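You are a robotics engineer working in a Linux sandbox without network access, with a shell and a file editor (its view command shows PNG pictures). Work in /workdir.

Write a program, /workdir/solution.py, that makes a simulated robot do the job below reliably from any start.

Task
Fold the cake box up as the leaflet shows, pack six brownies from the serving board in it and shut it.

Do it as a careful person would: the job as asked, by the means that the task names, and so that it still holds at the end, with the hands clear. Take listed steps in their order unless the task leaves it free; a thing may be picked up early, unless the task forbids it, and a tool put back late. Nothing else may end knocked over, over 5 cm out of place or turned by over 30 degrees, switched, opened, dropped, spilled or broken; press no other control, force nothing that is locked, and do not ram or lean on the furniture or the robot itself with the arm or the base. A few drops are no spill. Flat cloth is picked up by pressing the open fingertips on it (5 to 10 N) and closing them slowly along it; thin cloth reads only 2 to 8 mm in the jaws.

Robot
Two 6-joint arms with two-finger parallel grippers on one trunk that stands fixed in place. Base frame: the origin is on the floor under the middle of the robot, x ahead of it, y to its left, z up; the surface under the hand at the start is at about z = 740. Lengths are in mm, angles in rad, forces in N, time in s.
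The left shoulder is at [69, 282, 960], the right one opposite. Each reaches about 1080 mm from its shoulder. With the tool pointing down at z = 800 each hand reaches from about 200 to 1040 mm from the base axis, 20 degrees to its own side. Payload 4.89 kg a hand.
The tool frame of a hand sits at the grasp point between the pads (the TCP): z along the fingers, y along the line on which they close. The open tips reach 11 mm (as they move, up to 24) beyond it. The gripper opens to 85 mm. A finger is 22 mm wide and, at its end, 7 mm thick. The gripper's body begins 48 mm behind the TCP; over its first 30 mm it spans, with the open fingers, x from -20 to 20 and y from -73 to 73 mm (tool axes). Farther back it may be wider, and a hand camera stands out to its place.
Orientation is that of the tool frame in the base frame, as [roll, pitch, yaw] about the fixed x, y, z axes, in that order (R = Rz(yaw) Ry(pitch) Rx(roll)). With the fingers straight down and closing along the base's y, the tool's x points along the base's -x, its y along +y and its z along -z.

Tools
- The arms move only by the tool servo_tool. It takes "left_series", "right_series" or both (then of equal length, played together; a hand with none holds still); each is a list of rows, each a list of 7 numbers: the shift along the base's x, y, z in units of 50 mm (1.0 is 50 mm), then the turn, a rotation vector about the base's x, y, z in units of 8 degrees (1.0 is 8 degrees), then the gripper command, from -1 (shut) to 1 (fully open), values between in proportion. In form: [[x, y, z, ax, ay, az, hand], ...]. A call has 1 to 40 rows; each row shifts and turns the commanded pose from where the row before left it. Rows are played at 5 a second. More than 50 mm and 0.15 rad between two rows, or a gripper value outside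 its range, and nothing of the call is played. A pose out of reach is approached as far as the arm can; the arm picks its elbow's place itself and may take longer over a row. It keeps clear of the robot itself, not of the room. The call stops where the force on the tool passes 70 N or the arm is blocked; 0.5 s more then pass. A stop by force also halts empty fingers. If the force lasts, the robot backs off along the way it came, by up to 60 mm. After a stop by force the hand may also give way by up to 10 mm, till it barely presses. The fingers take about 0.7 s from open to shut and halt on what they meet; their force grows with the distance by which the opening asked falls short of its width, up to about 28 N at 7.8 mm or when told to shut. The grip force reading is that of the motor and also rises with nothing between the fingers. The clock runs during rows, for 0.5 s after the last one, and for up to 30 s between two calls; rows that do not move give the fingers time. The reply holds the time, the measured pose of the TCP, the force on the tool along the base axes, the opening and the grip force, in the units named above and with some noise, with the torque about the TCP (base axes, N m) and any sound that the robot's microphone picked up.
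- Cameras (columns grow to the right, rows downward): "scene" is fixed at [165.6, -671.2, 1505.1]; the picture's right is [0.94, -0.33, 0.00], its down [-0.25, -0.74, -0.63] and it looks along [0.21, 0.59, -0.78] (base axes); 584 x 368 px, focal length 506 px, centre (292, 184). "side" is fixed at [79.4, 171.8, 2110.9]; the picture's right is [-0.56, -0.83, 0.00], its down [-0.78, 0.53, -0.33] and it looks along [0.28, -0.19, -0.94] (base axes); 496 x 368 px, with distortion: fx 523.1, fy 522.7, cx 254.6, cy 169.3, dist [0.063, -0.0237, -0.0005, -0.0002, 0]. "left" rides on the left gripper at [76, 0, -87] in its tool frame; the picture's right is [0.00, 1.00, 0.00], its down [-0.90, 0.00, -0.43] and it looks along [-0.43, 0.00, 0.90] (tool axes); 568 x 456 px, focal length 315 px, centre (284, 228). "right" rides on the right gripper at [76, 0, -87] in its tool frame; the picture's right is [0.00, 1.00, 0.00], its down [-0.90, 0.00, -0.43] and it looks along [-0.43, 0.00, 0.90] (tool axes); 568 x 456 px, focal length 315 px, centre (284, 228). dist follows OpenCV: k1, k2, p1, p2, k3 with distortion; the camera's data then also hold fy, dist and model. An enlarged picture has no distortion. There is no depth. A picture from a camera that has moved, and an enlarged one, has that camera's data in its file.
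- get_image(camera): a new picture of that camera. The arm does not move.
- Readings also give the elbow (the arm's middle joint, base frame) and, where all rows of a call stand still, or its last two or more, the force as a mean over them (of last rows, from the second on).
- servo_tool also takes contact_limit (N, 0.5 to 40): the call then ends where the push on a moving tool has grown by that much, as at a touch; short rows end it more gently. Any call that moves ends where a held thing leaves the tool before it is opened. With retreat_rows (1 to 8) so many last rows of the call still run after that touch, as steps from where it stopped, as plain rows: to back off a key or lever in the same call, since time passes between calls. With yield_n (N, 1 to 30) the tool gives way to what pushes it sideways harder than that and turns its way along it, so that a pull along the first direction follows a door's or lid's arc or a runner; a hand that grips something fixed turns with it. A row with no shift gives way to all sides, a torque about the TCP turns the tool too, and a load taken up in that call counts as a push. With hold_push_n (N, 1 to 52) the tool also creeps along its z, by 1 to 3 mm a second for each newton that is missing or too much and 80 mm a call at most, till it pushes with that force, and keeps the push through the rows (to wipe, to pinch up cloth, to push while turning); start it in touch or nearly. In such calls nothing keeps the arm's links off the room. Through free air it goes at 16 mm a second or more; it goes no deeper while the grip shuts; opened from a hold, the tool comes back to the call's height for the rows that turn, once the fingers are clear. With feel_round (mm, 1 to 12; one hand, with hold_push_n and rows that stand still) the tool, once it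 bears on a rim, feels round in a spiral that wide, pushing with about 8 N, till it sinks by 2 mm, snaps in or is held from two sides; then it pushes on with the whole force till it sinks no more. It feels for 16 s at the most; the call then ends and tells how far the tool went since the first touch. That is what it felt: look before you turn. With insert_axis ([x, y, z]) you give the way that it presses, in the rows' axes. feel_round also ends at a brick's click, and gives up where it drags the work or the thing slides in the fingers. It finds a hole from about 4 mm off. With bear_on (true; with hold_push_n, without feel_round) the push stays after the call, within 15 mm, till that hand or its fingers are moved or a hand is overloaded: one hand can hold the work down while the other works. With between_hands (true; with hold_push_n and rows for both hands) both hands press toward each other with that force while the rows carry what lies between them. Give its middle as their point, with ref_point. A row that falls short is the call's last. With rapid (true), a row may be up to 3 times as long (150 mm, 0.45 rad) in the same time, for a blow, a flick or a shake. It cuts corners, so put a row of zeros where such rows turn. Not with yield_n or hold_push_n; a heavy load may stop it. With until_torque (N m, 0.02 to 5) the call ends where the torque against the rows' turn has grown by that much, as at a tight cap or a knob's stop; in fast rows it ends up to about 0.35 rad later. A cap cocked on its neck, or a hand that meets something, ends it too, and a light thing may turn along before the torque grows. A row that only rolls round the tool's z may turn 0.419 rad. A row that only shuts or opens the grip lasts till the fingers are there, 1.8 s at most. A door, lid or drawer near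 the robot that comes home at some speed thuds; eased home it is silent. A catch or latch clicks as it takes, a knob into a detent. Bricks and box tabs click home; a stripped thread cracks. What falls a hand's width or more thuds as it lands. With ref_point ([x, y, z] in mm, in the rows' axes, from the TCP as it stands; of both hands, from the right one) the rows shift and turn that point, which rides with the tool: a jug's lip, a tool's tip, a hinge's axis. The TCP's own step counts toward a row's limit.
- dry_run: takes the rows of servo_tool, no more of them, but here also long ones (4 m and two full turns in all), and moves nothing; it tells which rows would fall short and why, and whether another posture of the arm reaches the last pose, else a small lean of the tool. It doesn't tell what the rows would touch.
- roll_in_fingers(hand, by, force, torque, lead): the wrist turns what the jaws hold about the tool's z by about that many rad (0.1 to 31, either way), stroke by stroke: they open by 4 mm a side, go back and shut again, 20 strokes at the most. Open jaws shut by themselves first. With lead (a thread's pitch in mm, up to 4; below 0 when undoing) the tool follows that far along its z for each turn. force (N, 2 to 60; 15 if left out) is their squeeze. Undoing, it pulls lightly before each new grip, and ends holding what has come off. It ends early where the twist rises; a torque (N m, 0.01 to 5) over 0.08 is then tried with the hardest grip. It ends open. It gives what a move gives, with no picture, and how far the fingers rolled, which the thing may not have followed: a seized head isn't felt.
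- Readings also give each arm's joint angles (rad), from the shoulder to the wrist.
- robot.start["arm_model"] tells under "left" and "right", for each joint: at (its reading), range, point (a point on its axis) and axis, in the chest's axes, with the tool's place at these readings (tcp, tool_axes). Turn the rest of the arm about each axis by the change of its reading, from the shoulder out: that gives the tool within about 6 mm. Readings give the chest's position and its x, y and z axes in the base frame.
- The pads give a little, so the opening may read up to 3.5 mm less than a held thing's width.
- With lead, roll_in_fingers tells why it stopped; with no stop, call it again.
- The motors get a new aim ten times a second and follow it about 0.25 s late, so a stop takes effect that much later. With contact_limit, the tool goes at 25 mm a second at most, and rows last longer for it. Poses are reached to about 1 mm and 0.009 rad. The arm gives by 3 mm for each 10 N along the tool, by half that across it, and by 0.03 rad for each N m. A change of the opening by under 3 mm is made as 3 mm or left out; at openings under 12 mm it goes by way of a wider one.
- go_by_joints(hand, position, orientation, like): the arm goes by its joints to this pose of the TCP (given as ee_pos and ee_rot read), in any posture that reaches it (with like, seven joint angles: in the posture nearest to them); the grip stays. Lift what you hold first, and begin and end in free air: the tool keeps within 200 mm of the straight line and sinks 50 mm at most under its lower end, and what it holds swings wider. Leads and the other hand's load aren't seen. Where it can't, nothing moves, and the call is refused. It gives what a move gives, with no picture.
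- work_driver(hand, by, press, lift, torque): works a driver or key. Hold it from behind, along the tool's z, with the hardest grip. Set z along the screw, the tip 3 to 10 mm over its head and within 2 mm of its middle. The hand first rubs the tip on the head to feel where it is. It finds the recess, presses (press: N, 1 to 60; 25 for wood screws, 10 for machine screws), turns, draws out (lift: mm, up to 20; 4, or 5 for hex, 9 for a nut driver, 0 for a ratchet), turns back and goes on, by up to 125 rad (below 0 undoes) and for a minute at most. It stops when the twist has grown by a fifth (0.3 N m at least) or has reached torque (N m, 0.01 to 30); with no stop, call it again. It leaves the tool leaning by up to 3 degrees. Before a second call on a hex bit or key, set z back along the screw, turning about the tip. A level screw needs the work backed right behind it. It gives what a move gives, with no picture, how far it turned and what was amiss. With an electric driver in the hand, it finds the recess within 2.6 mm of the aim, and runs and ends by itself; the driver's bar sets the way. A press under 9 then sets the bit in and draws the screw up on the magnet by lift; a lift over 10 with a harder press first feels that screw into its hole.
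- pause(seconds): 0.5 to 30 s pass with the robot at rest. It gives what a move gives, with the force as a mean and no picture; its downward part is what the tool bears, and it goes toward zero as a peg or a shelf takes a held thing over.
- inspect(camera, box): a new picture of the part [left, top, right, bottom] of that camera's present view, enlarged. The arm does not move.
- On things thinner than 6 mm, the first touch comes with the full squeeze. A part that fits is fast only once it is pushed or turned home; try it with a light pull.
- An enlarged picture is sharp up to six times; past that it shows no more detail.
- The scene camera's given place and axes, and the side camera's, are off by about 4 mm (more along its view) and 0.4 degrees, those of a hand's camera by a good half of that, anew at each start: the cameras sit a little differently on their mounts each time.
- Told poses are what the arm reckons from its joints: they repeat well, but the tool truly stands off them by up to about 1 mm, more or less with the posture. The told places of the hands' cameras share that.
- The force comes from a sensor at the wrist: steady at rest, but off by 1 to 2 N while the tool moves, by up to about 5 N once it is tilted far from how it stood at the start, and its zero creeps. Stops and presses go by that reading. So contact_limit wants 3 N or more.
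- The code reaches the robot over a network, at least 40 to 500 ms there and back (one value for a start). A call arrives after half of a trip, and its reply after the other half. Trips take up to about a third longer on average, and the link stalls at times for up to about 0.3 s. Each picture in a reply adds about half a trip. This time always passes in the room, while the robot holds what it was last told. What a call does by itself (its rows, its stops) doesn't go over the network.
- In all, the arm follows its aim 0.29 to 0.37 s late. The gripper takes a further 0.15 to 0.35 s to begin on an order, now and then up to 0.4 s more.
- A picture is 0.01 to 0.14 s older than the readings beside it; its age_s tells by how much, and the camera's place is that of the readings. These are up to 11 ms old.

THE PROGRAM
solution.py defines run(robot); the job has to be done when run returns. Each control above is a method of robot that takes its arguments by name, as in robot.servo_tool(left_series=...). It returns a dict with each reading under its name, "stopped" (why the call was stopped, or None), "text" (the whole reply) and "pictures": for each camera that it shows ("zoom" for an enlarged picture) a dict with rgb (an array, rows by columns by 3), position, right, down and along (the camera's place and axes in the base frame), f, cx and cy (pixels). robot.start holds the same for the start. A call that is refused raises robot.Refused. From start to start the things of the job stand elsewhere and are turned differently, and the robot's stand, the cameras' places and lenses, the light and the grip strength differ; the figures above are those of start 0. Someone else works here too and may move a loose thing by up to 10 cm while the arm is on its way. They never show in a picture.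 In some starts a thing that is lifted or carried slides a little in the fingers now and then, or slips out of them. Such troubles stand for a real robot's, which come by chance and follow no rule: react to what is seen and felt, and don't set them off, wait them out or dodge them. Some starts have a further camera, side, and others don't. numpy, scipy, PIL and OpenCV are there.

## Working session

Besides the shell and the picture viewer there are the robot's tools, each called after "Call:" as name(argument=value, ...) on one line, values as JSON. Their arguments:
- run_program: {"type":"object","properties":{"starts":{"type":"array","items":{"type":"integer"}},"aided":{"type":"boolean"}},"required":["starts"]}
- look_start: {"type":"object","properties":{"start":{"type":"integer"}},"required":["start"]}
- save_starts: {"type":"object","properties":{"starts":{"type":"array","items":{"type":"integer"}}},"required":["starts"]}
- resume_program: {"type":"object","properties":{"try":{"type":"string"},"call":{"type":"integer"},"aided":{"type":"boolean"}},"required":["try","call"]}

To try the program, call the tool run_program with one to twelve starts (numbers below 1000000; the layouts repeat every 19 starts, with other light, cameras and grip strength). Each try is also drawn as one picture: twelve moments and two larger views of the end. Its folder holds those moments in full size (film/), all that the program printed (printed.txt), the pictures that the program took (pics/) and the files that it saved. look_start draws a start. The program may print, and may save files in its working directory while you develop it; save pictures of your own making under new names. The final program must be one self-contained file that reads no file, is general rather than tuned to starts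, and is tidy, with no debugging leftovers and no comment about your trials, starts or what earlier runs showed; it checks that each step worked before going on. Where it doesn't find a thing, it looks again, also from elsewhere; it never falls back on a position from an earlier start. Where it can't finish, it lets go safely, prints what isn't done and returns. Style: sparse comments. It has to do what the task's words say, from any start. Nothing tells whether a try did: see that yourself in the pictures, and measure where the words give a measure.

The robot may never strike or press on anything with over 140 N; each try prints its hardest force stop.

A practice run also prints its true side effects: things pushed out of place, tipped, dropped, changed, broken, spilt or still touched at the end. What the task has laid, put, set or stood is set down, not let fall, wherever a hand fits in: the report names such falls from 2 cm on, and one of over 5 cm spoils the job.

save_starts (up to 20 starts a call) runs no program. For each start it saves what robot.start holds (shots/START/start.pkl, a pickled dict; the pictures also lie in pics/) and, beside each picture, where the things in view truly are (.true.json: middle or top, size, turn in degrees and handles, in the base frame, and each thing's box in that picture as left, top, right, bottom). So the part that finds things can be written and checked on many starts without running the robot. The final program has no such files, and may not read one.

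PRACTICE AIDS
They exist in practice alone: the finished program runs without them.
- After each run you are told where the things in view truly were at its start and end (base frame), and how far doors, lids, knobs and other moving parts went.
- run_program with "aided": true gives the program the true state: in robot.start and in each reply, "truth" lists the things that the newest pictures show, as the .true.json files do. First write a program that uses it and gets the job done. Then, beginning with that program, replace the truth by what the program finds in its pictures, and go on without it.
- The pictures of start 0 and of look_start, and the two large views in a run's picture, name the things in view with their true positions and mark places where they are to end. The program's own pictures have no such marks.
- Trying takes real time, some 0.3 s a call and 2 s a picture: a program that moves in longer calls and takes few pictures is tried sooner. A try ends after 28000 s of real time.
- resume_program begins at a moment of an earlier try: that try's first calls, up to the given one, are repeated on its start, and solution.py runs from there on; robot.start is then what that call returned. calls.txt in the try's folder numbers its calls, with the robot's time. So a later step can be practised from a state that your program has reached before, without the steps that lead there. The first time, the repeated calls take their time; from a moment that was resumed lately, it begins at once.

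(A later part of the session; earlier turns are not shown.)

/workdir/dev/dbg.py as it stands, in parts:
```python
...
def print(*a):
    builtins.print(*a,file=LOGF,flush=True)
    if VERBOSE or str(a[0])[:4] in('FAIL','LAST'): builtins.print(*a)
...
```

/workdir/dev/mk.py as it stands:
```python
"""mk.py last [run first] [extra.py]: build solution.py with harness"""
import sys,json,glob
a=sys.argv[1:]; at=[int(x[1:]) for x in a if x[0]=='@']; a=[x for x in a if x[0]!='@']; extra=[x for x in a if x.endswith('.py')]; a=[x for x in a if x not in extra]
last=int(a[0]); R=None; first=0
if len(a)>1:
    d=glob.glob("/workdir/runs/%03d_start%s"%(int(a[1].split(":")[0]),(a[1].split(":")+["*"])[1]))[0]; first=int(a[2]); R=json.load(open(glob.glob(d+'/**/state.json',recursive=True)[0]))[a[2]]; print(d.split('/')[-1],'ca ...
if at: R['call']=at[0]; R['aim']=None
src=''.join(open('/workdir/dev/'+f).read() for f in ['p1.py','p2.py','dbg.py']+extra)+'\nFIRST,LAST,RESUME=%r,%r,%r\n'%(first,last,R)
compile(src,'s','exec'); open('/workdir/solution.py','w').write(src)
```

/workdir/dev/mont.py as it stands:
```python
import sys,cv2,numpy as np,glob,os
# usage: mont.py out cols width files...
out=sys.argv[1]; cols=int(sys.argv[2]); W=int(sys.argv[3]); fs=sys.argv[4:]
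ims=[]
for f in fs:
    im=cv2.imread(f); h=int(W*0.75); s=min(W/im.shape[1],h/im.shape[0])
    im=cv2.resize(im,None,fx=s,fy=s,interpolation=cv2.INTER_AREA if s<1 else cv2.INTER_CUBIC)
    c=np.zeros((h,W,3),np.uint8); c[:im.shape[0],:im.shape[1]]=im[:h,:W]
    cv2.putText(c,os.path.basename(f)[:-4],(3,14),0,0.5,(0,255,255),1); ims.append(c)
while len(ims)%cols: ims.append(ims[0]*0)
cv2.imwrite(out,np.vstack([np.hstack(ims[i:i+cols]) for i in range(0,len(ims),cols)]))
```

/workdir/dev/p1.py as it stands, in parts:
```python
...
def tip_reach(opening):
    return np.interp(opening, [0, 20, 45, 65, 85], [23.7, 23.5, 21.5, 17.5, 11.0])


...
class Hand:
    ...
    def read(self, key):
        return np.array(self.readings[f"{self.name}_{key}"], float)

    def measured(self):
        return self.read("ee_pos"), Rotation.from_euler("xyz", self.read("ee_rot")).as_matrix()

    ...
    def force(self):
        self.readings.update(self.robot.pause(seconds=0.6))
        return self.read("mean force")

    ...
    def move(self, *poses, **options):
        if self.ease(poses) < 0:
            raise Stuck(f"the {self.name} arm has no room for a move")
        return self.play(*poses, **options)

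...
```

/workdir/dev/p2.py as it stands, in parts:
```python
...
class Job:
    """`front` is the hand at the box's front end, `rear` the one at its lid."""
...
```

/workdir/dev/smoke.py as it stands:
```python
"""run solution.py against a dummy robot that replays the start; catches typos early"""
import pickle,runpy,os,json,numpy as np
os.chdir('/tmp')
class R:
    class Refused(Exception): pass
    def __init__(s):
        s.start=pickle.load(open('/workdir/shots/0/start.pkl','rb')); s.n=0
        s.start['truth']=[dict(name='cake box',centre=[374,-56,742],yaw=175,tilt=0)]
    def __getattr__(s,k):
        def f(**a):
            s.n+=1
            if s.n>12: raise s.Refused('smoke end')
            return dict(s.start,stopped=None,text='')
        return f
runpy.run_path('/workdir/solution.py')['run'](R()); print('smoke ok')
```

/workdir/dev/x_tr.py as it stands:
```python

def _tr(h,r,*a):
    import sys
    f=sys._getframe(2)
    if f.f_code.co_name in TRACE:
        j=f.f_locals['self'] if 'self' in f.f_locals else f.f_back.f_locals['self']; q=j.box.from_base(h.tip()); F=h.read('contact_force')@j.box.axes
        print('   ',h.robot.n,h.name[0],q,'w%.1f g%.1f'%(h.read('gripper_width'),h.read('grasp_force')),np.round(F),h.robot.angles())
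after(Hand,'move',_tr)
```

```bash
cd /workdir; grep -v "^    " runs/093_start49/log.txt | cut -c1-110; P=runs/093_start49/pics; ls $P/*.png | tail -28 | xargs -n1 basename | tr '\n' ' '
```

```text
  loc 218 l [-1.   0.4] -0.6 f26 fw=89 inw=98 Lbe=80 Ls=88 lidflap=51 Rfe=90 Rs=88 wtop=81
  plan left 0 -2 [-201.4 -161.6    0. ]
  rimcheck 18
  loc 235 l [-1.   0.8] -0.5 f33 fw=89 inw=98 Lbe=80 Ls=88 lidflap=51 Rfe=90 Rs=88 wtop=81
  plan left 0 -8 [-200.2  -89.8    0. ]
  rimcheck 29
  loc 249 l [-1.   0.6] -0.6 f32 fw=89 inw=98 Lbe=80 Ls=88 lidflap=51 Rfe=90 Rs=88 wtop=81
  plan left 0 -3 [-199.2  -18.     0. ]
  rimcheck 33
  loc 263 l [-1.2  0.5] -0.5 f32 fw=89 inw=98 Lbe=80 Ls=88 lidflap=51 Rfe=90 Rs=88 wtop=81
  plan left 0 3 [-188.9   53.9    0. ]
  rimcheck 21
  loc 277 l [-1.2  0.6] -0.6 f33 fw=89 inw=98 Lbe=80 Ls=88 lidflap=51 Rfe=90 Rs=88 wtop=81
  plan left 0 -4 [-187.   126.5    0. ]
  rimcheck 21
  STOP 287 stopped in row 16 (left hand): the held thing left the tool; the commanded pose is now the measured
  loc 292 l [-0.9  0.6] -0.6 f30 fw=89 inw=98 Lbe=80 Ls=88 lidflap=51 Rfe=90 Rs=88 wtop=81
  plan left 0 -2 [-185.4  198.4    0. ]
  rimcheck 15
  loc 306 l [-0.9  0.5] -0.6 f32 fw=89 inw=98 Lbe=80 Ls=88 lidflap=51 Rfe=90 Rs=88 wtop=81
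DONE 6 packing call 306 t778 fw=89 inw=98 Lbe=80 Ls=88 lidflap=51 Rfe=90 Rs=88 wtop=81
  shut? True 1.09
LAST 7 shutting call 340 t866 bw=87 fw=89 Rbe=89 wtop=92
265_left.png 268_left.png 272_left.png 277_left.png 283_left.png 287_left.png 292_left.png 298_left.png 302_left.png 307_left.png 312_left.png 316_left.png 322_left.png 327_left.png 331_left.png 336_left.png 343_left.png 347_left.png 352_left.png 357_left.png 389_left.png 392_right.png 
```

```bash
cd /workdir/dev; python mk.py 7 x_tr.py x_roll.py; python smoke.py; P=../runs/093_start49/pics; python mont.py /tmp/m.png 3 500 $P/272_left.png $P/287_left.png $P/302_left.png $P/316_left.png $P/352_left.png ../runs/092_start49/pics/$(ls ../runs/092_start49/pics | grep png | tail -1)
```

```text
FAIL Refused('smoke end') call 12  [('survey', 616), ('calibrate', 623), ('look', 575), ('travel', 311), ('move', 257), ('play', 266), ('f', 1165), ('f', 12)]
smoke ok
```

View /tmp/m.png

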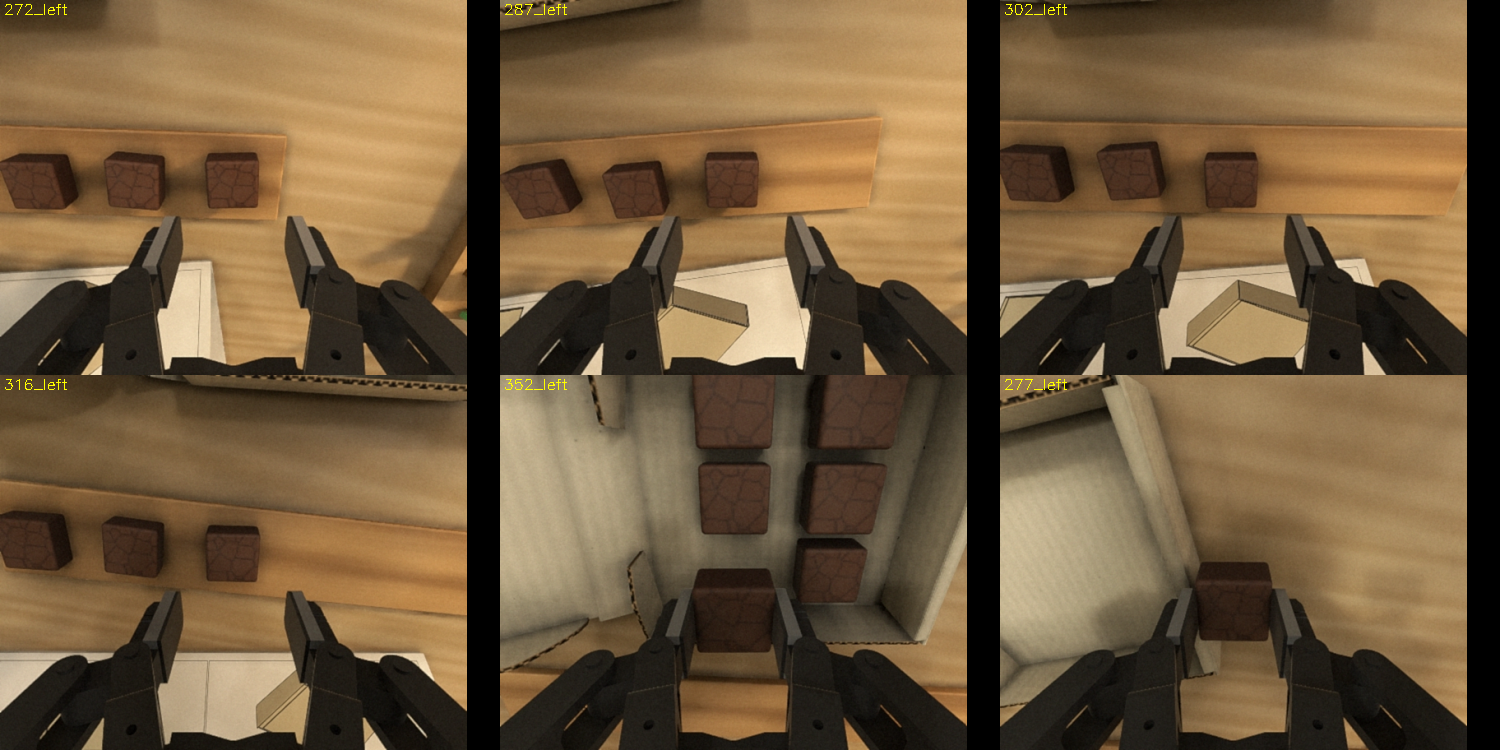

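Call:
run_program(starts=[49,50,38,40], aided=true)

```text
start 49: the program ran to its end; ended at 991 s after 399 calls; force stops 0; side effects: none; picture: runs/094_start49/film.png
truly, at the start (base frame, mm): cake box middle [423.0, -108.0, 741.0], turned -147.0 degrees; brownie middle [634.0, 181.0, 759.0], turned -83.0 degrees; cake box inside top [424.0, -109.0, 743.0], turned -147.0 degrees; brownie middle [664.0, -178.0, 759.0], turned -84.0 degrees; brownie middle [648.0, -35.0, 759.0], turned -81.0 degrees; brownie middle [649.0, 37.0, 759.0], turned -85.0 degrees; brownie middle [656.0, -107.0, 759.0], turned -88.0 degrees; brownie middle [642.0, 109.0, 759.0], turned -90.0 degrees; snowman head middle [653.0, 413.0, 767.0], turned -90.0 degrees; cake box lid flap middle [590.0, -361.0, 741.0], turned to 0.0 degrees (shut 90.0, open 0.0); fir tree middle [749.0, 438.0, 790.0], turned -90.0 degrees; fence panel middle [705.0, 438.0, 766.0], turned -90.0 degrees; snowman body middle [653.0, 463.0, 766.0], turned -90.0 degrees; cake box lid middle [537.0, -281.0, 741.0], turned to 0.0 degrees (shut 90.0, open 0.0); cake box left lid wing middle [615.0, -232.0, 741.0], turned to 0.0 degrees (shut 90.0, open 0.0); serving board middle [651.0, 1.0, 744.0], turned -86.0 degrees
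truly, at the end (base frame, mm): cake box middle [363.0, -12.0, 741.0], turned -175.0 degrees; brownie middle [314.0, 13.0, 754.0], turned -85.0 degrees; cake box inside top [363.0, -14.0, 743.0], turned -175.0 degrees; brownie middle [361.0, 17.0, 754.0], turned -85.0 degrees; brownie middle [407.0, 23.0, 754.0], turned -85.0 degrees; brownie middle [321.0, -46.0, 754.0], turned -85.0 degrees; brownie middle [411.0, -38.0, 754.0], turned -85.0 degrees; brownie middle [366.0, -41.0, 754.0], turned -85.0 degrees; cake box wall top middle [355.0, 71.0, 780.0], turned to 92.4 degrees (shut 90.0, open 0.0); cake box left back ear middle [430.0, -90.0, 761.0], turned to 89.2 degrees (shut 90.0, open 0.0); cake box left front ear middle [413.0, 76.0, 761.0], turned to 89.5 degrees (shut 90.0, open 0.0); cake box back wall middle [371.0, -99.0, 761.0], turned to 86.8 degrees (shut 90.0, open 0.0); cake box front wall middle [355.0, 75.0, 761.0], turned to 89.2 degrees (shut 90.0, open 0.0); cake box inner wall middle [356.0, 68.0, 761.0], turned to 86.6 degrees (shut 90.0, open 0.0); cake box lid flap middle [356.0, 63.0, 763.0], turned to 85.2 degrees (shut 90.0, open 0.0); cake box right back ear middle [311.0, -100.0, 761.0], turned to 89.2 degrees (shut 90.0, open 0.0)
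truly, parts that move: cake box lid flap turns from 90 (shut) to 0 (open) degrees: 0 at the start, 0 to 107.8 on the way, 85.2 at the end; cake box lid turns from 90 (shut) to 0 (open) degrees: 0 at the start, -1.1 to 94.1 on the way, 94.1 at the end; cake box left lid wing turns from 90 (shut) to 0 (open) degrees: 0 at the start, 0 to 172 on the way, 92.7 at the end; cake box right lid wing turns from 90 (shut) to 0 (open) degrees: 0 at the start, 0 to 172 on the way, 92.8 at the end; cake box back wall turns from 90 (shut) to 0 (open) degrees: -0 at the start, -0.2 to 90.6 on the way, 86.8 at the end; cake box left back ear turns from 90 (shut) to 0 (open) degrees: 0 at the start, -42.1 to 156.4 on the way, 89.2 at the end; cake box right back ear turns from 90 (shut) to 0 (open) degrees: 0 at the start, -36.7 to 156.2 on the way, 89.2 at the end; cake box left front ear turns from 90 (shut) to 0 (open) degrees: 0 at the start, -42.1 to 154.2 on the way, 89.5 at the end
LAST 7 shutting call 399 t990 bw=87 fw=89 inw=87 Lbe=89 Lfe=90 lidflap=85 Rbe=89 wtop=92

start 50: the program ran to its end; ended at 865 s after 337 calls; force stops 0; side effects: none; picture: runs/094_start50/film.png
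truly, at the start (base frame, mm): cake box middle [529.0, -12.0, 741.0], turned 113.0 degrees; brownie middle [822.0, 1.0, 759.0], turned -129.0 degrees; cake box inside top [528.0, -13.0, 743.0], turned 113.0 degrees; brownie middle [677.0, -160.0, 759.0], turned -127.0 degrees; brownie middle [776.0, -55.0, 759.0], turned -136.0 degrees; brownie middle [730.0, -110.0, 759.0], turned -131.0 degrees; brownie middle [585.0, -270.0, 759.0], turned -130.0 degrees; brownie middle [631.0, -215.0, 759.0], turned -134.0 degrees; cake box right front ear middle [589.0, 123.0, 741.0], turned to 0.0 degrees (shut 90.0, open 0.0); leaflet middle [798.0, -289.0, 873.0], turned -138.0 degrees; cake box inner wall middle [669.0, 47.0, 741.0], turned to 0.0 degrees (shut 90.0, open 0.0); cake box wall top middle [648.0, 38.0, 741.0], turned to 0.0 degrees (shut 90.0, open 0.0); cake box front wall middle [627.0, 29.0, 741.0], turned to -0.0 degrees (shut 90.0, open 0.0); cake box right side middle [490.0, 81.0, 741.0], turned to 0.0 degrees (shut 90.0, open 0.0); cake box left front ear middle [667.0, -63.0, 741.0], turned to 0.0 degrees (shut 90.0, open 0.0); cake box left back ear middle [471.0, -146.0, 741.0], turned to 0.0 degrees (shut 90.0, open 0.0)
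truly, at the end (base frame, mm): cake box middle [647.0, 98.0, 741.0], turned 140.0 degrees; brownie middle [631.0, 150.0, 754.0], turned -130.0 degrees; cake box inside top [646.0, 96.0, 743.0], turned 140.0 degrees; brownie middle [667.0, 120.0, 754.0], turned -130.0 degrees; brownie middle [702.0, 91.0, 754.0], turned -130.0 degrees; brownie middle [591.0, 102.0, 754.0], turned -130.0 degrees; brownie middle [626.0, 73.0, 754.0], turned -130.0 degrees; brownie middle [663.0, 43.0, 754.0], turned -130.0 degrees; leaflet middle [798.0, -289.0, 873.0], turned -138.0 degrees; cake box right front ear middle [657.0, 199.0, 761.0], turned to 89.5 degrees (shut 90.0, open 0.0)
truly, parts that move: cake box right front ear turns from 90 (shut) to 0 (open) degrees: 0 at the start, -55.6 to 157.6 on the way, 89.5 at the end; cake box inner wall turns from 90 (shut) to 0 (open) degrees: 0 at the start, -2.2 to 109.8 on the way, 86.7 at the end; cake box wall top turns from 90 (shut) to 0 (open) degrees: 0 at the start, 0 to 108.3 on the way, 92.3 at the end; cake box front wall turns from 90 (shut) to 0 (open) degrees: -0 at the start, -0 to 91.1 on the way, 89.2 at the end; cake box right side turns from 90 (shut) to 0 (open) degrees: 0 at the start, 0 to 153.9 on the way, 89 at the end; cake box left front ear turns from 90 (shut) to 0 (open) degrees: 0 at the start, -32.6 to 154.2 on the way, 89.5 at the end; cake box left back ear turns from 90 (shut) to 0 (open) degrees: 0 at the start, -32.5 to 151.8 on the way, 89.2 at the end; light switch rocker turns from -7 (shut) to 7 (open) degrees: 7 at the start, 7 to 7 on the way, 7 at the end
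LAST 7 shutting call 337 t865 Rfe=90

start 38: the program ran to its end; ended at 862 s after 334 calls; force stops 0; side effects: none; picture: runs/094_start38/film.png
truly, at the start (base frame, mm): cake box middle [374.0, -56.0, 742.0], turned 175.0 degrees; brownie middle [551.0, 113.0, 759.0], turned -96.0 degrees; cake box inside top [373.0, -57.0, 743.0], turned 175.0 degrees; brownie middle [552.0, 41.0, 759.0], turned -91.0 degrees; brownie middle [551.0, 185.0, 759.0], turned -89.0 degrees; brownie middle [545.0, -175.0, 759.0], turned -90.0 degrees; brownie middle [544.0, -31.0, 759.0], turned -87.0 degrees; brownie middle [544.0, -103.0, 759.0], turned -94.0 degrees; snowman head middle [553.0, 413.0, 767.0], turned -90.0 degrees; fir tree middle [649.0, 438.0, 790.0], turned -90.0 degrees; fence panel middle [605.0, 438.0, 766.0], turned -90.0 degrees; leaflet middle [737.0, -6.0, 873.0], turned -89.0 degrees; snowman body middle [553.0, 463.0, 766.0], turned -90.0 degrees; cake box left lid wing middle [446.0, -273.0, 741.0], turned to 0.0 degrees (shut 90.0, open 0.0); cake box left front ear middle [484.0, 42.0, 742.0], turned to -0.0 degrees (shut 90.0, open 0.0); candy stick middle [553.0, 511.0, 776.0], turned -90.0 degrees
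truly, at the end (base frame, mm): cake box middle [354.0, 63.0, 741.0], turned -180.0 degrees; brownie middle [308.0, 94.0, 754.0], turned -90.0 degrees; cake box inside top [354.0, 61.0, 743.0], turned -180.0 degrees; brownie middle [354.0, 94.0, 754.0], turned -90.0 degrees; brownie middle [400.0, 94.0, 754.0], turned -90.0 degrees; brownie middle [308.0, 33.0, 754.0], turned -90.0 degrees; brownie middle [355.0, 32.0, 754.0], turned -90.0 degrees; brownie middle [400.0, 32.0, 754.0], turned -90.0 degrees; snowman head middle [553.0, 413.0, 767.0], turned -90.0 degrees; cake box wall top middle [353.0, 147.0, 780.0], turned to 92.0 degrees (shut 90.0, open 0.0); cake box left front ear middle [411.0, 147.0, 761.0], turned to 89.5 degrees (shut 90.0, open 0.0); cake box front wall middle [353.0, 150.0, 761.0], turned to 89.2 degrees (shut 90.0, open 0.0); cake box inner wall middle [353.0, 143.0, 761.0], turned to 86.9 degrees (shut 90.0, open 0.0); cake box lid flap middle [353.0, 138.0, 763.0], turned to 85.2 degrees (shut 90.0, open 0.0); fence panel middle [605.0, 438.0, 766.0], turned -90.0 degrees; fir tree middle [649.0, 438.0, 790.0], turned -90.0 degrees
truly, parts that move: cake box left lid wing turns from 90 (shut) to 0 (open) degrees: 0 at the start, 0 to 172 on the way, 92.8 at the end; cake box left front ear turns from 90 (shut) to 0 (open) degrees: -0 at the start, -39.7 to 153.3 on the way, 89.5 at the end; cake box left back ear turns from 90 (shut) to 0 (open) degrees: 0 at the start, -39.7 to 152.9 on the way, 89.2 at the end; cake box inner wall turns from 90 (shut) to 0 (open) degrees: 0 at the start, -2 to 101.8 on the way, 86.9 at the end; cake box wall top turns from 90 (shut) to 0 (open) degrees: 0 at the start, 0 to 100.4 on the way, 92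 at the end; cake box front wall turns from 90 (shut) to 0 (open) degrees: -0 at the start, -0.1 to 91.2 on the way, 89.2 at the end; cake box right front ear turns from 90 (shut) to 0 (open) degrees: -0 at the start, -39.6 to 156.5 on the way, 89.5 at the end; cake box back wall turns from 90 (shut) to 0 (open) degrees: -0.1 at the start, -0.2 to 90.6 on the way, 86.8 at the end
LAST 7 shutting call 334 t862 fw=89 inw=87 Lfe=90 lidflap=85 wtop=92

start 40: the program ran to its end; ended at 869 s after 348 calls; force stops 0; side effects: none; picture: runs/094_start40/film.png
truly, at the start (base frame, mm): cake box middle [568.0, 36.0, 741.0], turned 102.0 degrees; brownie middle [892.0, 58.0, 759.0], turned -134.0 degrees; cake box inside top [566.0, 36.0, 743.0], turned 102.0 degrees; brownie middle [791.0, -45.0, 759.0], turned -136.0 degrees; brownie middle [842.0, 7.0, 759.0], turned -141.0 degrees; brownie middle [734.0, -89.0, 759.0], turned -132.0 degrees; brownie middle [632.0, -191.0, 759.0], turned -135.0 degrees; brownie middle [683.0, -140.0, 759.0], turned -139.0 degrees; cake box right front ear middle [652.0, 157.0, 741.0], turned to 0.0 degrees (shut 90.0, open 0.0); leaflet middle [938.0, -201.0, 873.0], turned -129.0 degrees; cake box right side middle [547.0, 136.0, 741.0], turned to 0.0 degrees (shut 90.0, open 0.0); cake box inner wall middle [716.0, 67.0, 741.0], turned to -0.0 degrees (shut 90.0, open 0.0); cake box wall top middle [694.0, 63.0, 741.0], turned to -0.0 degrees (shut 90.0, open 0.0); cake box front wall middle [672.0, 58.0, 741.0], turned to -0.0 degrees (shut 90.0, open 0.0); serving board middle [764.0, -68.0, 744.0], turned -137.0 degrees; cake box left side middle [588.0, -63.0, 741.0], turned to 0.0 degrees (shut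 90.0, open 0.0)
truly, at the end (base frame, mm): cake box middle [656.0, 99.0, 741.0], turned 134.0 degrees; brownie middle [644.0, 153.0, 754.0], turned -136.0 degrees; cake box inside top [655.0, 98.0, 743.0], turned 134.0 degrees; brownie middle [677.0, 119.0, 754.0], turned -136.0 degrees; brownie middle [709.0, 87.0, 754.0], turned -136.0 degrees; brownie middle [602.0, 111.0, 754.0], turned -136.0 degrees; brownie middle [633.0, 77.0, 754.0], turned -136.0 degrees; brownie middle [665.0, 45.0, 754.0], turned -136.0 degrees
truly, parts that move: cake box right front ear turns from 90 (shut) to 0 (open) degrees: 0 at the start, -59.3 to 156.2 on the way, 89.5 at the end; cake box right side turns from 90 (shut) to 0 (open) degrees: 0 at the start, 0 to 154.9 on the way, 89.4 at the end; cake box inner wall turns from 90 (shut) to 0 (open) degrees: -0 at the start, -2 to 108.6 on the way, 86 at the end; cake box wall top turns from 90 (shut) to 0 (open) degrees: -0 at the start, -0 to 108.6 on the way, 93 at the end; cake box front wall turns from 90 (shut) to 0 (open) degrees: -0 at the start, -0 to 91 on the way, 89.2 at the end; cake box left side turns from 90 (shut) to 0 (open) degrees: 0 at the start, 0 to 146.8 on the way, 89.4 at the end; cake box left front ear turns from 90 (shut) to 0 (open) degrees: -0 at the start, -28.2 to 156.5 on the way, 89.5 at the end; cake box right back ear turns from 90 (shut) to 0 (open) degrees: 0 at the start, -59.3 to 157.2 on the way, 89.2 at the end
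LAST 7 shutting call 348 t869
```

```bash
cd /workdir; sed -n '/DONE 5/,$p' runs/094_start49/log.txt | grep -v "^    " | cut -c1-100; for s in 50 38 40; do echo == $s; grep "rimcheck" runs/094_start$s/log.txt | tr '\n' ' '; grep "DONE\|shut?\|earcheck" runs/094_start$s/log.txt | cut -c1-60 | tr '\n' ';'; done
```

```text
DONE 5 the lid's wings and flap call 224 t626 bw=32 Lbe=82 Ls=89 lid=-1 Rbe=82 Rlidwg=94 Rs=89 wtop=
  loc 226 l [-1.9  1.2] -0.1 f28 fw=89 inw=92 Lbe=82 Lfe=90 Ls=89 lidflap=52 Rs=89 wtop=87
  plan left 0 -0 [-195.9 -161.8    0. ]
  rimcheck 19
  loc 243 l [-1.8  1. ] -0.0 f30 fw=89 inw=92 Lbe=82 Lfe=90 Ls=89 lidflap=52 Rs=89 wtop=87
  plan left 0 -7 [-195.5  -90.4    0. ]
  STOP 250 stopped in row 8 (left hand): the held thing left the tool; the commanded pose is now the
  rimcheck 29
  loc 257 l [-1.7  1.1] -0.1 f28 fw=89 inw=92 Lfe=90 Ls=89 lidflap=52 Rfe=90 Rs=89 wtop=87
  plan left 0 -2 [-195.   -18.6    0. ]
  rimcheck 33
  loc 271 l [-1.6  1.3] -0.1 f27 fw=89 inw=92 Lfe=90 Ls=89 lidflap=52 Rfe=90 Rs=89 wtop=87
  plan left 0 3 [-184.3   53.6    0. ]
  rimcheck 22
  loc 285 l [-1.5  1.3] -0.1 f29 fw=89 inw=92 Lfe=90 Ls=89 lidflap=52 Rfe=90 Rs=89 wtop=87
  plan left 0 -4 [-183.8  125.9    0. ]
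  boxmove 293 [458.  -5.] [362. -14.]
  rimcheck 3
  search 0.60 (358.7, -8.02, 274.06, 1)
  loc 301 l [-2.  -0.2] -0.5 f15 fw=89 inw=92 Lbe=82 Lfe=90 Llidwg=94 Ls=89 lidflap=52 wtop=87
  plan left 0 1 [-285.2  191.2    0. ]
  STOP 308 stopped in row 8 (left hand): the held thing left the tool; the commanded pose is now the
  rimcheck 19
  loc 317 l [-2.3  0. ] -0.5 f24 fw=89 inw=92 Lfe=90 Ls=89 lidflap=52 Rfe=90 Rs=89 wtop=87
  plan left 0 -3 [-286.4  117.7    0. ]
  STOP 327 stopped in row 8 (left hand): the held thing left the tool; the commanded pose is now the
  rimcheck 23
  loc 334 l [-2.   0.3] -0.5 f25 fw=89 inw=92 Lfe=90 Ls=89 lidflap=52 Rfe=90 Rs=89 wtop=87
  plan left 0 1 [-285.8  191.     0. ]
  rimcheck 23
  STOP 344 stopped in row 17 (left hand): the held thing left the tool; the commanded pose is now th
  loc 348 l [-2.2  0.2] -0.6 f28 fw=89 inw=92 Lfe=90 Ls=89 lidflap=52 Rfe=90 Rs=89 wtop=87
  plan left 0 -3 [-252.5   96.4    0. ]
  STOP 358 stopped in row 8 (left hand): the held thing left the tool; the commanded pose is now the
  rimcheck 15
  loc 365 l [-2.3  0.3] -0.5 f28 fw=89 inw=92 Lfe=90 Ls=89 lidflap=52 Rfe=90 Rs=89 wtop=87
DONE 6 packing call 365 t900 fw=89 inw=92 Lfe=90 Ls=89 lidflap=52 Rfe=90 Rs=89 wtop=87
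  STOP 384 stopped in row 4 (left hand): the held thing left the tool; the commanded pose is now the
  shut? True 1.21
LAST 7 shutting call 399 t990 bw=87 fw=89 inw=87 Lbe=89 Lfe=90 lidflap=85 Rbe=89 wtop=92
== 50
  rimcheck 18   rimcheck 29   rimcheck 33   rimcheck 19   rimcheck 18   rimcheck 11 DONE 0 finding the things call 23 t41 ;DONE 1 the sides call 84 t217 Lbe=-15 Ls=86 Rbe=-28 Rfe=-28 ;  earcheck -1 1 True 0.72;  earcheck 1 1 True 1.38;  earcheck 1 -1 True 0.58;  earcheck -1 -1 True 0.44;DONE 2 the ears call 123 t324 Lbe=78 Lfe=80 Ls=87 Rbe=82 Rfe;DONE 3 the front wall call 158 t434 fw=89 inw=94 Lbe=78 Ls=8;DONE 4 the back wall call 174 t482 fw=89 inw=100 Lbe=82 Lfe=;DONE 5 the lid's wings and flap call 214 t600 bw=32 Lbe=81 L;DONE 6 packing call 303 t772 fw=89 inw=100 Lbe=81 Lfe=90 Ls=;  shut? True 1.90;== 38
  rimcheck 18   rimcheck 29   rimcheck 32   rimcheck 17   rimcheck 16   rimcheck 7 DONE 0 finding the things call 21 t36 ;DONE 1 the sides call 82 t214 Lbe=-19 Ls=87 Rbe=-20 Rfe=-20 ;  earcheck -1 1 True 1.06;  earcheck 1 1 True 1.53;  earcheck 1 -1 True 1.41;  earcheck -1 -1 True 0.95;DONE 2 the ears call 121 t320 Lbe=79 Lfe=80 Ls=88 Rbe=81 Rfe;DONE 3 the front wall call 155 t433 fw=89 inw=92 Lbe=79 Lfe=;DONE 4 the back wall call 171 t480 fw=89 inw=96 Lbe=82 Lfe=9;DONE 5 the lid's wings and flap call 211 t599 bw=32 inw=96 L;DONE 6 packing call 300 t773 fw=89 inw=96 Lfe=90 Ls=88 lidfl;  shut? True 1.65;== 40
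  rimcheck 23   rimcheck 33   rimcheck 33   rimcheck 23   rimcheck 24   rimcheck 15 DONE 0 finding the things call 23 t42 ;DONE 1 the sides call 84 t216 Lbe=-12 Ls=86 Rbe=-29 Rfe=-29 ;  earcheck -1 1 True 0.87;  earcheck 1 1 True 1.24;  earcheck 1 -1 True 0.76;  earcheck -1 -1 True 0.85;DONE 2 the ears call 123 t325 Lbe=80 Lfe=81 Ls=86 Rbe=81 Rfe;DONE 3 the front wall call 157 t432 fw=89 inw=92 Lbe=80 Ls=8;DONE 4 the back wall call 173 t481 bw=29 Lbe=81 lid=-1 Rbe=8;DONE 5 the lid's wings and flap call 213 t600 bw=29 inw=94 L;DONE 6 packing call 314 t779 fw=89 inw=94 Lbe=81 Lfe=90 Ls=8;  shut? True 0.95;
```

```bash
cd /workdir; sed -n '/ 285 l/,/DONE 6/p' runs/094_start49/log.txt | cut -c1-72
```

```text
  loc 285 l [-1.5  1.3] -0.1 f29 fw=89 inw=92 Lfe=90 Ls=89 lidflap=52 Rf
  plan left 0 -4 [-183.8  125.9    0. ]
    288 l [-184.9  125.6   88. ] w52.0 g0.1 [-1. -1.  2.] bw=32 Lbe=82 L
    290 l [-184.4  125.1   41.4] w52.0 g0.1 [-0. -0.  1.] bw=32 Lbe=82 L
    291 l [-184.2  124.9   10.9] w52.0 g0.1 [-0. -0.  2.] bw=32 Lbe=82 L
    292 l [-184.3  125.1   10.8] w36.9 g1.1 [-0. -0.  1.] bw=32 Lbe=82 L
  boxmove 293 [458.  -5.] [362. -14.]
    293 l [-1.3 31.3 51.4] w36.9 g0.3 [-2.  0.  0.] bw=32 fw=89 inw=92 L
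  rimcheck 3
    295 l [-183.9  125.5   51. ] w36.9 g0.1 [-1. -1.  0.] bw=32 Lbe=82 L
    296 l [-183.9  125.2   18.9] w36.9 g0.9 [-0. -1.  0.] bw=32 Lbe=82 L
    297 l [-183.9  125.2   20.1] w45.6 g0.1 [-0. -1.  1.] bw=32 Lbe=82 L
    298 l [-183.8  125.4   80.2] w45.6 g0.1 [0. 0. 0.] bw=32 Lbe=82 Llid
  search 0.60 (358.7, -8.02, 274.06, 1)
  loc 301 l [-2.  -0.2] -0.5 f15 fw=89 inw=92 Lbe=82 Lfe=90 Llidwg=94 Ls
  plan left 0 1 [-285.2  191.2    0. ]
    304 l [-285.4  191.3   90.2] w52.0 g0.1 [-0. -0.  2.] Lbe=82 Llidwg=
    306 l [-284.   192.2   43.6] w51.6 g0.0 [-0. -0.  1.] Lbe=82 Llidwg=
    307 l [-284.4  191.8   12.8] w51.6 g0.1 [-1. -1.  2.] Lbe=82 Llidwg=
  STOP 308 stopped in row 8 (left hand): the held thing left the tool; t
    308 l [-284.5  191.7   13.1] w45.2 g0.0 [-1. -1.  2.] Lbe=82 Llidwg=
    309 l [ 45.9 -29.7  52.6] w35.6 g1.1 [-1. -1.  1.] fw=89 inw=92 Lfe=
  rimcheck 19
    311 l [ 46.3 -29.2  27.5] w35.6 g0.9 [ 0. -0.  1.] fw=89 inw=92 Lfe=
    312 l [-285.   190.9   52.8] w35.6 g0.5 [ 0. -1.  1.] Lbe=82 Llidwg=
    313 l [-284.5  191.7   14. ] w35.6 g1.2 [0. 0. 1.] Lbe=82 Llidwg=94 
    314 l [-284.6  191.7   15. ] w46.4 g0.1 [-1. -1.  1.] Lbe=82 Llidwg=
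    315 l [-284.9  191.8   74.4] w46.4 g0.1 [-0. -0.  0.] Lbe=82 Llidwg=
  loc 317 l [-2.3  0. ] -0.5 f24 fw=89 inw=92 Lfe=90 Ls=89 lidflap=52 Rf
  plan left 0 -3 [-286.4  117.7    0. ]
    323 l [-285.6  117.5   90.4] w52.4 g0.0 [-0. -1.  0.] Lbe=82 Llidwg=
    325 l [-287.   118.1   43.3] w52.4 g0.0 [-1. -0.  1.] bw=32 Lbe=82 L
    326 l [-286.4  117.9   13.1] w52.4 g0.0 [ 0. -0.  1.] bw=32 Lbe=82 L
  STOP 327 stopped in row 8 (left hand): the held thing left the tool; t
    327 l [-286.5  117.8   13.4] w45.2 g0.0 [-0. -1.  1.] bw=32 Lbe=82 L
    328 l [ 0.6 31.  53.1] w35.6 g0.0 [0. 0. 2.] bw=32 fw=89 inw=92 Lbe=
  rimcheck 23
    330 l [ 0.1 31.3  8.2] w35.6 g0.1 [ 0. -2.  1.] bw=32 fw=89 inw=92 L
    331 l [ 0.1 31.3  9.1] w45.6 g0.1 [ 0. -1.  1.] bw=32 fw=89 inw=92 L
    332 l [ 1.  30.9 68.7] w45.6 g0.1 [-0. -0.  1.] bw=32 fw=89 inw=92 L
  loc 334 l [-2.   0.3] -0.5 f25 fw=89 inw=92 Lfe=90 Ls=89 lidflap=52 Rf
  plan left 0 1 [-285.8  191.     0. ]
    337 l [-285.9  190.8   89.7] w52.4 g0.0 [-0. -1.  2.] Lbe=82 Llidwg=
    339 l [-285.2  191.6   42.8] w52.4 g0.1 [-0. -1.  2.] Lbe=82 Llidwg=
    340 l [-285.4  191.3   12.5] w52.4 g0.1 [ 0. -1.  2.] Lbe=82 Llidwg=
    341 l [-285.3  191.3   12.4] w36.0 g1.3 [ 0. -1.  1.] Lbe=82 Llidwg=
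    342 l [-0.9 30.2 52.4] w36.0 g1.3 [-0. -1.  1.] bw=32 fw=89 inw=92 L
  rimcheck 23
  STOP 344 stopped in row 17 (left hand): the held thing left the tool; 
    344 l [-0.5 30.   8.3] w36.0 g1.4 [ 0. -1.  3.] bw=32 fw=89 inw=92 L
    345 l [-0.5 30.   9.3] w46.0 g0.0 [0. 0. 2.] bw=32 fw=89 inw=92 Lbe=
    346 l [-0.3 29.6 69. ] w46.0 g0.1 [ 0. -1.  1.] bw=32 fw=89 inw=92 L
  loc 348 l [-2.2  0.2] -0.6 f28 fw=89 inw=92 Lfe=90 Ls=89 lidflap=52 Rf
  plan left 0 -3 [-252.5   96.4    0. ]
    354 l [-252.    96.4   89.2] w51.6 g0.2 [-0. -1.  2.] bw=32 Lbe=82 L
    356 l [-253.5   97.1   43.2] w51.6 g0.1 [-1. -1.  2.] bw=32 Lbe=82 L
    357 l [-253.5   96.7   12.4] w51.6 g0.1 [-1. -1.  2.] bw=32 Lbe=82 L
  STOP 358 stopped in row 8 (left hand): the held thing left the tool; t
    358 l [-253.2   96.6   12.3] w45.2 g0.1 [ 0. -1.  0.] bw=32 Lbe=82 L
    359 l [-45.9  31.   53.3] w35.6 g0.5 [-0. -1.  1.] bw=32 fw=89 inw=9
  rimcheck 15
    361 l [-45.7  31.1   8.2] w35.6 g0.5 [ 0. -1.  1.] bw=32 fw=89 inw=9
    362 l [-45.7  31.1   9.2] w46.4 g0.0 [ 0. -1.  1.] bw=32 fw=89 inw=9
    363 l [-45.5  30.9  69.1] w46.8 g0.0 [-0. -2.  0.] bw=32 fw=89 inw=9
  loc 365 l [-2.3  0.3] -0.5 f28 fw=89 inw=92 Lfe=90 Ls=89 lidflap=52 Rf
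DONE 6 packing call 365 t900 fw=89 inw=92 Lfe=90 Ls=89 lidflap=52 Rfe=90
```

```bash
cd /workdir; for f in runs/087_*/log.txt runs/09[1-4]_*/log.txt; do sed -n '/DONE 5/,/DONE 6/p' $f | grep -A2 "left the tool" | grep -v "^--" | cut -c1-62 | sed 's/stopped in//; s/(.*//; s/fw=.*//; s/bw=.*//; s/Lbe.*//' | tr -s ' ' | paste - - - | sed "s|^|${f:5:11} |"; done; sed -n '325,329p' runs/094_start49/calls.txt | cut -c1-700
```

```text
087_start41  STOP 212 row 8 	 212 l [-195.1 -61.9 11.9] w36.5 g0.0 [ 0. -0. 1.] 	 213 l [ 46. -28.7 53.4] w36.8 g0.6 [-1. 0. 0.] 
087_start41  STOP 264 row 8 	 264 l [-189.8 225.1 11.6] w36.5 g0.1 [-1. 0. 1.] 	 265 l [-0.5 30.5 52.8] w37.2 g0.8 [-1. -0. 0.] 
087_start43  STOP 234 row 8 	 234 l [-198.9 -50.7 11.3] w36.8 g0.1 [-1. -0. 1.] 	 235 l [ 0.2 -29. 53.1] w36.8 g0.0 [-1. 0. 1.] 
087_start43  STOP 247 row 8 	 247 l [-198.6 22.3 12.9] w37.7 g0.1 [-0. -0. 0.] 	 248 l [ -0.1 -29.3 53.1] w37.7 g0.0 [-1. 0. -0.] 
087_start43  STOP 273 row 8 	 273 l [-189.8 165.2 12.3] w36.4 g0.3 [-0. 0. -0.] 	 274 l [-45.8 -28.6 53.1] w36.4 g0.7 [-1. 0. -0.] 
087_start43  STOP 286 row 8 	 286 l [-189.6 237.6 13.2] w35.6 g0.0 [-0. 1. 0.] 	 287 l [46.2 31.1 52.6] w36.4 g1.3 [-1. 0. 0.] 
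087_start44  STOP 250 row 8 	 250 l [-196.4 -90. 11. ] w35.9 g0.2 [ 1. -1. -0.] 	 251 l [ -0.7 -28.8 53.1] w36.4 g1.0 [ 0. -1. -1.] 
091_start45  STOP 264 row 17 	 264 r [44.9 30.6 6.5] w35.2 g1.0 [ 1. -1. -0.] 	 265 r [44.9 30.6 7.5] w46.4 g0.1 [ 0. -1. -0.] 
091_start45  STOP 275 row 8 	 275 r [-193. 109.6 13.2] w36.8 g0.1 [ 1. -1. -0.] 	 276 r [-0.1 30.8 53.1] w37.2 g0.8 [-1. -1. -1.] 
091_start47  STOP 236 row 8 	 236 l [-191.8 73.2 11.2] w46.4 g0.1 [ 0. 0. -0.] 	 237 l [ 0.1 -29.6 53.2] w36.7 g0.0 [-0. 0. -1.] 
091_start51  STOP 249 row 8 	 249 l [-202.6 -16.1 13.8] w37.6 g0.1 [2. 1. 1.] 	 250 l [-47.5 -29.2 56.3] w37.6 g0.1 [ 1. -1. 0.] 
091_start52  STOP 224 row 8 	 224 l [-195.2 -2.4 11.7] w36.4 g0.0 [-0. 0. 0.] 	 225 l [ 46.2 -28.2 53.1] w36.8 g0.4 [-0. 0. -0.] 
091_start52  STOP 237 row 8 	 237 l [-195.1 70.7 12.9] w36.8 g0.1 [-0. 1. 0.] 	 238 l [ -0.2 -29.8 53.2] w37.2 g1.1 [-0. 0. -0.] 
091_start52  STOP 250 row 8 	 250 l [-196.4 142. 13.1] w36.4 g0.1 [ 0. 1. -0.] 	 251 l [-45.3 -28.6 53. ] w37.2 g1.2 [-0. 0. 0.] 
091_start52  STOP 263 row 8 	 263 l [-187.7 214.6 12. ] w36.8 g0.0 [0. 1. 1.] 	 264 l [45.9 31. 53.2] w37.2 g0.7 [-0. 1. -0.] 
091_start52  STOP 289 row 8 	 289 r [-189. 355.9 12.4] w36.8 g0.0 [-0. -0. -1.] 	 290 r [-45.6 32.5 52.7] w37.2 g0.5 [-0. -0. -1.] 
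091_start53  STOP 237 row 8 	 237 r [-201.2 -10.8 13. ] w36.6 g0.1 [-0. -0. -0.] 	 238 r [ -0. -28.6 52.9] w37.4 g0.8 [-0. 0. -0.] 
091_start53  STOP 263 row 8 	 263 r [-190.9 131.2 12.1] w36.3 g0.0 [-0. -0. -1.] 	 264 r [46.2 30.5 53. ] w37.4 g1.0 [-1. 0. -1.] 
091_start53  STOP 289 row 8 	 289 r [-189.7 277. 11.8] w38.1 g0.1 [-0. -0. -1.] 	 290 r [-46.4 31.2 53.1] w37.7 g0.0 [-1. 0. -0.] 
091_start54  STOP 264 row 11 	 265 r [45.8 30.5 8.8] w35.2 g1.5 [ 0. -0. 1.] 	 266 r [45.8 30.5 9.7] w46.0 g0.1 [ 0. -0. 1.] 
094_start40  STOP 307 row 8 	 307 l [-194.3 216.9 12.9] w36.0 g0.0 [-0. 0. 0.] 	 308 l [-45.8 30.7 53.7] w36.4 g0.9 [-1. -1. -0.] 
094_start49  STOP 250 row 8 	 250 l [-196.3 -89.2 10.4] w36.4 g0.8 [0. 0. 1.] 	 251 l [ 0.2 -28.8 53. ] w36.4 g0.9 [-1. -1. -0.] 
094_start49  STOP 308 row 8 	 308 l [-284.5 191.7 13.1] w45.2 g0.0 [-1. -1. 2.] 	 309 l [ 45.9 -29.7 52.6] w35.6 g1.1 [-1. -1. 1.] 
094_start49  STOP 327 row 8 	 327 l [-286.5 117.8 13.4] w45.2 g0.0 [-0. -1. 1.] 	 328 l [ 0.6 31. 53.1] w35.6 g0.0 [0. 0. 2.] 
094_start49  STOP 344 row 17 	 344 l [-0.5 30. 8.3] w36.0 g1.4 [ 0. -1. 3.] 	 345 l [-0.5 30. 9.3] w46.0 g0.0 [0. 0. 2.] 
094_start49  STOP 358 row 8 	 358 l [-253.2 96.6 12.3] w45.2 g0.1 [ 0. -1. 0.] 	 359 l [-45.9 31. 53.3] w35.6 g0.5 [-0. -1. 1.] 
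325 822.0 s servo_tool
326 824.4 s servo_tool
327 826.6 s servo_tool
328 831.2 s servo_tool
329 831.3 s get_image
```

```bash
cd /workdir/dev; cat > x_exp.py <<'E'
TRACE=[]
VERBOSE=True
def _pack(s):
    h=s.front; h.aim=(*h.measured(),52)
    p=h.aim; z=p[1][:,2]
    def at(o): return (p[0]+z*(tip_reach(52)-tip_reach(o)),p[1],o)
    for k in range(7):
        t=s.robot.t
        h.move(*(at(35.7+g) for g in (9.6,6.4,3.2,0)),rest=4)
        print(k,'closed',h.read('gripper_width'),h.read('grasp_force'),'%.1f'%(s.robot.t-t), s.robot.last['text'][:400].replace('\n',' | ') if s.robot.last['stopped'] else '')
        h.force(); print('   later',h.read('gripper_width'),h.read('grasp_force'))
        h.move(at(52),rest=4)
Job.pack=_pack
E
python mk.py 6 94:49 6 @326 x_tr.py x_exp.py
```

```text
094_start49 call 224
```

Call:
resume_program(try="094_start49", call=326, aided=true)

```text
start 49: the program ran to its end; ended at 864 s after 22 calls; force stops 0; side effects: none; picture: runs/095_start49/film.png
truly, at the start (base frame, mm): cake box middle [423.0, -108.0, 741.0], turned -147.0 degrees; brownie middle [634.0, 181.0, 759.0], turned -83.0 degrees; cake box inside top [424.0, -109.0, 743.0], turned -147.0 degrees; brownie middle [664.0, -178.0, 759.0], turned -84.0 degrees; brownie middle [648.0, -35.0, 759.0], turned -81.0 degrees; brownie middle [649.0, 37.0, 759.0], turned -85.0 degrees; brownie middle [656.0, -107.0, 759.0], turned -88.0 degrees; brownie middle [642.0, 109.0, 759.0], turned -90.0 degrees; snowman head middle [653.0, 413.0, 767.0], turned -90.0 degrees; cake box lid flap middle [590.0, -361.0, 741.0], turned to 0.0 degrees (shut 90.0, open 0.0); fir tree middle [749.0, 438.0, 790.0], turned -90.0 degrees; fence panel middle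 [705.0, 438.0, 766.0], turned -90.0 degrees; snowman body middle [653.0, 463.0, 766.0], turned -90.0 degrees; cake box lid middle [537.0, -281.0, 741.0], turned to 0.0 degrees (shut 90.0, open 0.0); cake box left lid wing middle [615.0, -232.0, 741.0], turned to 0.0 degrees (shut 90.0, open 0.0); serving board middle [651.0, 1.0, 744.0], turned -86.0 degrees
truly, at the end (base frame, mm): cake box middle [362.0, -14.0, 741.0], turned -175.0 degrees; brownie middle [313.0, 10.0, 754.0], turned -85.0 degrees; cake box inside top [362.0, -16.0, 743.0], turned -175.0 degrees; brownie middle [360.0, 15.0, 754.0], turned -85.0 degrees; brownie middle [406.0, 20.0, 754.0], turned -84.0 degrees; brownie middle [320.0, -49.0, 754.0], turned -85.0 degrees; brownie middle [659.0, -104.0, 759.0], turned -88.0 degrees; brownie middle [664.0, -178.0, 759.0], turned -84.0 degrees; serving board middle [651.0, 1.0, 744.0], turned -86.0 degrees; cake box lid flap middle [386.0, -276.0, 860.0], turned to 51.5 degrees (shut 90.0, open 0.0); leaflet middle [858.0, -21.0, 873.0], turned -80.0 degrees; cake box left lid wing middle [454.0, -192.0, 817.0], turned to 93.5 degrees (shut 90.0, open 0.0); cake box left back ear middle [429.0, -95.0, 761.0], turned to 82.0 degrees (shut 90.0, open 0.0); cake box left side middle [443.0, -7.0, 761.0], turned to 88.7 degrees (shut 90.0, open 0.0); cake box lid middle [379.0, -204.0, 803.0], turned to -1.1 degrees (shut 90.0, open 0.0); cake box back wall middle [371.0, -117.0, 752.0], turned to 31.6 degrees (shut 90.0, open 0.0)
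truly, parts that move: cake box lid flap turns from 90 (shut) to 0 (open) degrees: 0 at the start, 0 to 99.9 on the way, 51.5 at the end; cake box lid turns from 90 (shut) to 0 (open) degrees: 0 at the start, -1.1 to 1 on the way, -1.1 at the end; cake box left lid wing turns from 90 (shut) to 0 (open) degrees: 0 at the start, 0 to 172 on the way, 93.5 at the end; cake box right lid wing turns from 90 (shut) to 0 (open) degrees: 0 at the start, 0 to 172 on the way, 93.7 at the end; cake box back wall turns from 90 (shut) to 0 (open) degrees: -0 at the start, -0.2 to 90 on the way, 31.6 at the end; cake box left back ear turns from 90 (shut) to 0 (open) degrees: 0 at the start, -42.1 to 156.4 on the way, 82 at the end; cake box right back ear turns from 90 (shut) to 0 (open) degrees: 0 at the start, -36.7 to 156.2 on the way, 82 at the end; cake box left front ear turns from 90 (shut) to 0 (open) degrees: 0 at the start, -42.1 to 154.2 on the way, 89.5 at the end
0 closed 33.5 2.6 2.4 
   later 33.5 2.7
  STOP 331 stopped in row 8 (left hand): the held thing left the tool; the commanded pose is now the measured one
1 closed 37.6 1.0 2.5 time: 833.4 | left_ee_pos: [655.8, -104.6, 775.6] | left_ee_rot: [3.14, 0.001, -3.107] | left_contact_force: [0.6, 0.7, 1.5] | left_mean force: [0.34, 0.93, 1.66] | left_moment: [-0.08, 0.1, -0.01] | left_gripper_width: 37.6 | left_grasp_force: 1.0 | left_joint angles: [0.553, 0.935, 0.0, 1.154, 2.089, 1.573, 0.588] | left_elbow: [348.1, 233.9, 1212.0] | right_ee_pos: [438.4, -291.7, 1063.6] | right_ee_rot: [-3.138, -0
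   later 36.0 1.0
2 closed 36.0 1.0 2.6 
   later 36.4 0.9
  STOP 337 stopped in row 8 (left hand): the held thing left the tool; the commanded pose is now the measured one
3 closed 39.6 2.2 2.5 time: 844.5 | left_ee_pos: [655.9, -104.1, 775.8] | left_ee_rot: [3.14, 0.0, -3.107] | left_contact_force: [0.3, 0.8, 0.4] | left_mean force: [0.34, 0.88, 0.46] | left_moment: [-0.11, 0.07, -0.02] | left_gripper_width: 39.6 | left_grasp_force: 2.2 | left_joint angles: [0.552, 0.935, 0.0, 1.155, 2.089, 1.573, 0.586] | left_elbow: [347.2, 235.1, 1212.2] | right_ee_pos: [438.4, -291.7, 1063.7] | right_ee_rot: [-3.138, -0.
   later 36.4 1.0
  STOP 340 stopped in row 8 (left hand): the held thing left the tool; the commanded pose is now the measured one
4 closed 39.2 1.6 2.4 time: 849.9 | left_ee_pos: [655.9, -103.9, 775.8] | left_ee_rot: [3.14, 0.0, -3.107] | left_contact_force: [-0.5, 0.2, 1.4] | left_mean force: [-0.56, 0.24, 2.04] | left_moment: [-0.02, -0.04, -0.01] | left_gripper_width: 39.2 | left_grasp_force: 1.6 | left_joint angles: [0.552, 0.935, 0.0, 1.155, 2.089, 1.573, 0.586] | left_elbow: [347.0, 235.0, 1212.0] | right_ee_pos: [438.4, -291.7, 1063.6] | right_ee_rot: [-3.138, 
   later 36.0 0.0
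5 closed 36.4 1.3 2.6 
   later 36.4 1.2
6 closed 36.4 0.8 2.6 
   later 36.4 0.5
LAST 6 packing call 348 t864 bw=32 Lbe=82 Llidwg=94 Ls=89 lid=-1 lidflap=52
```

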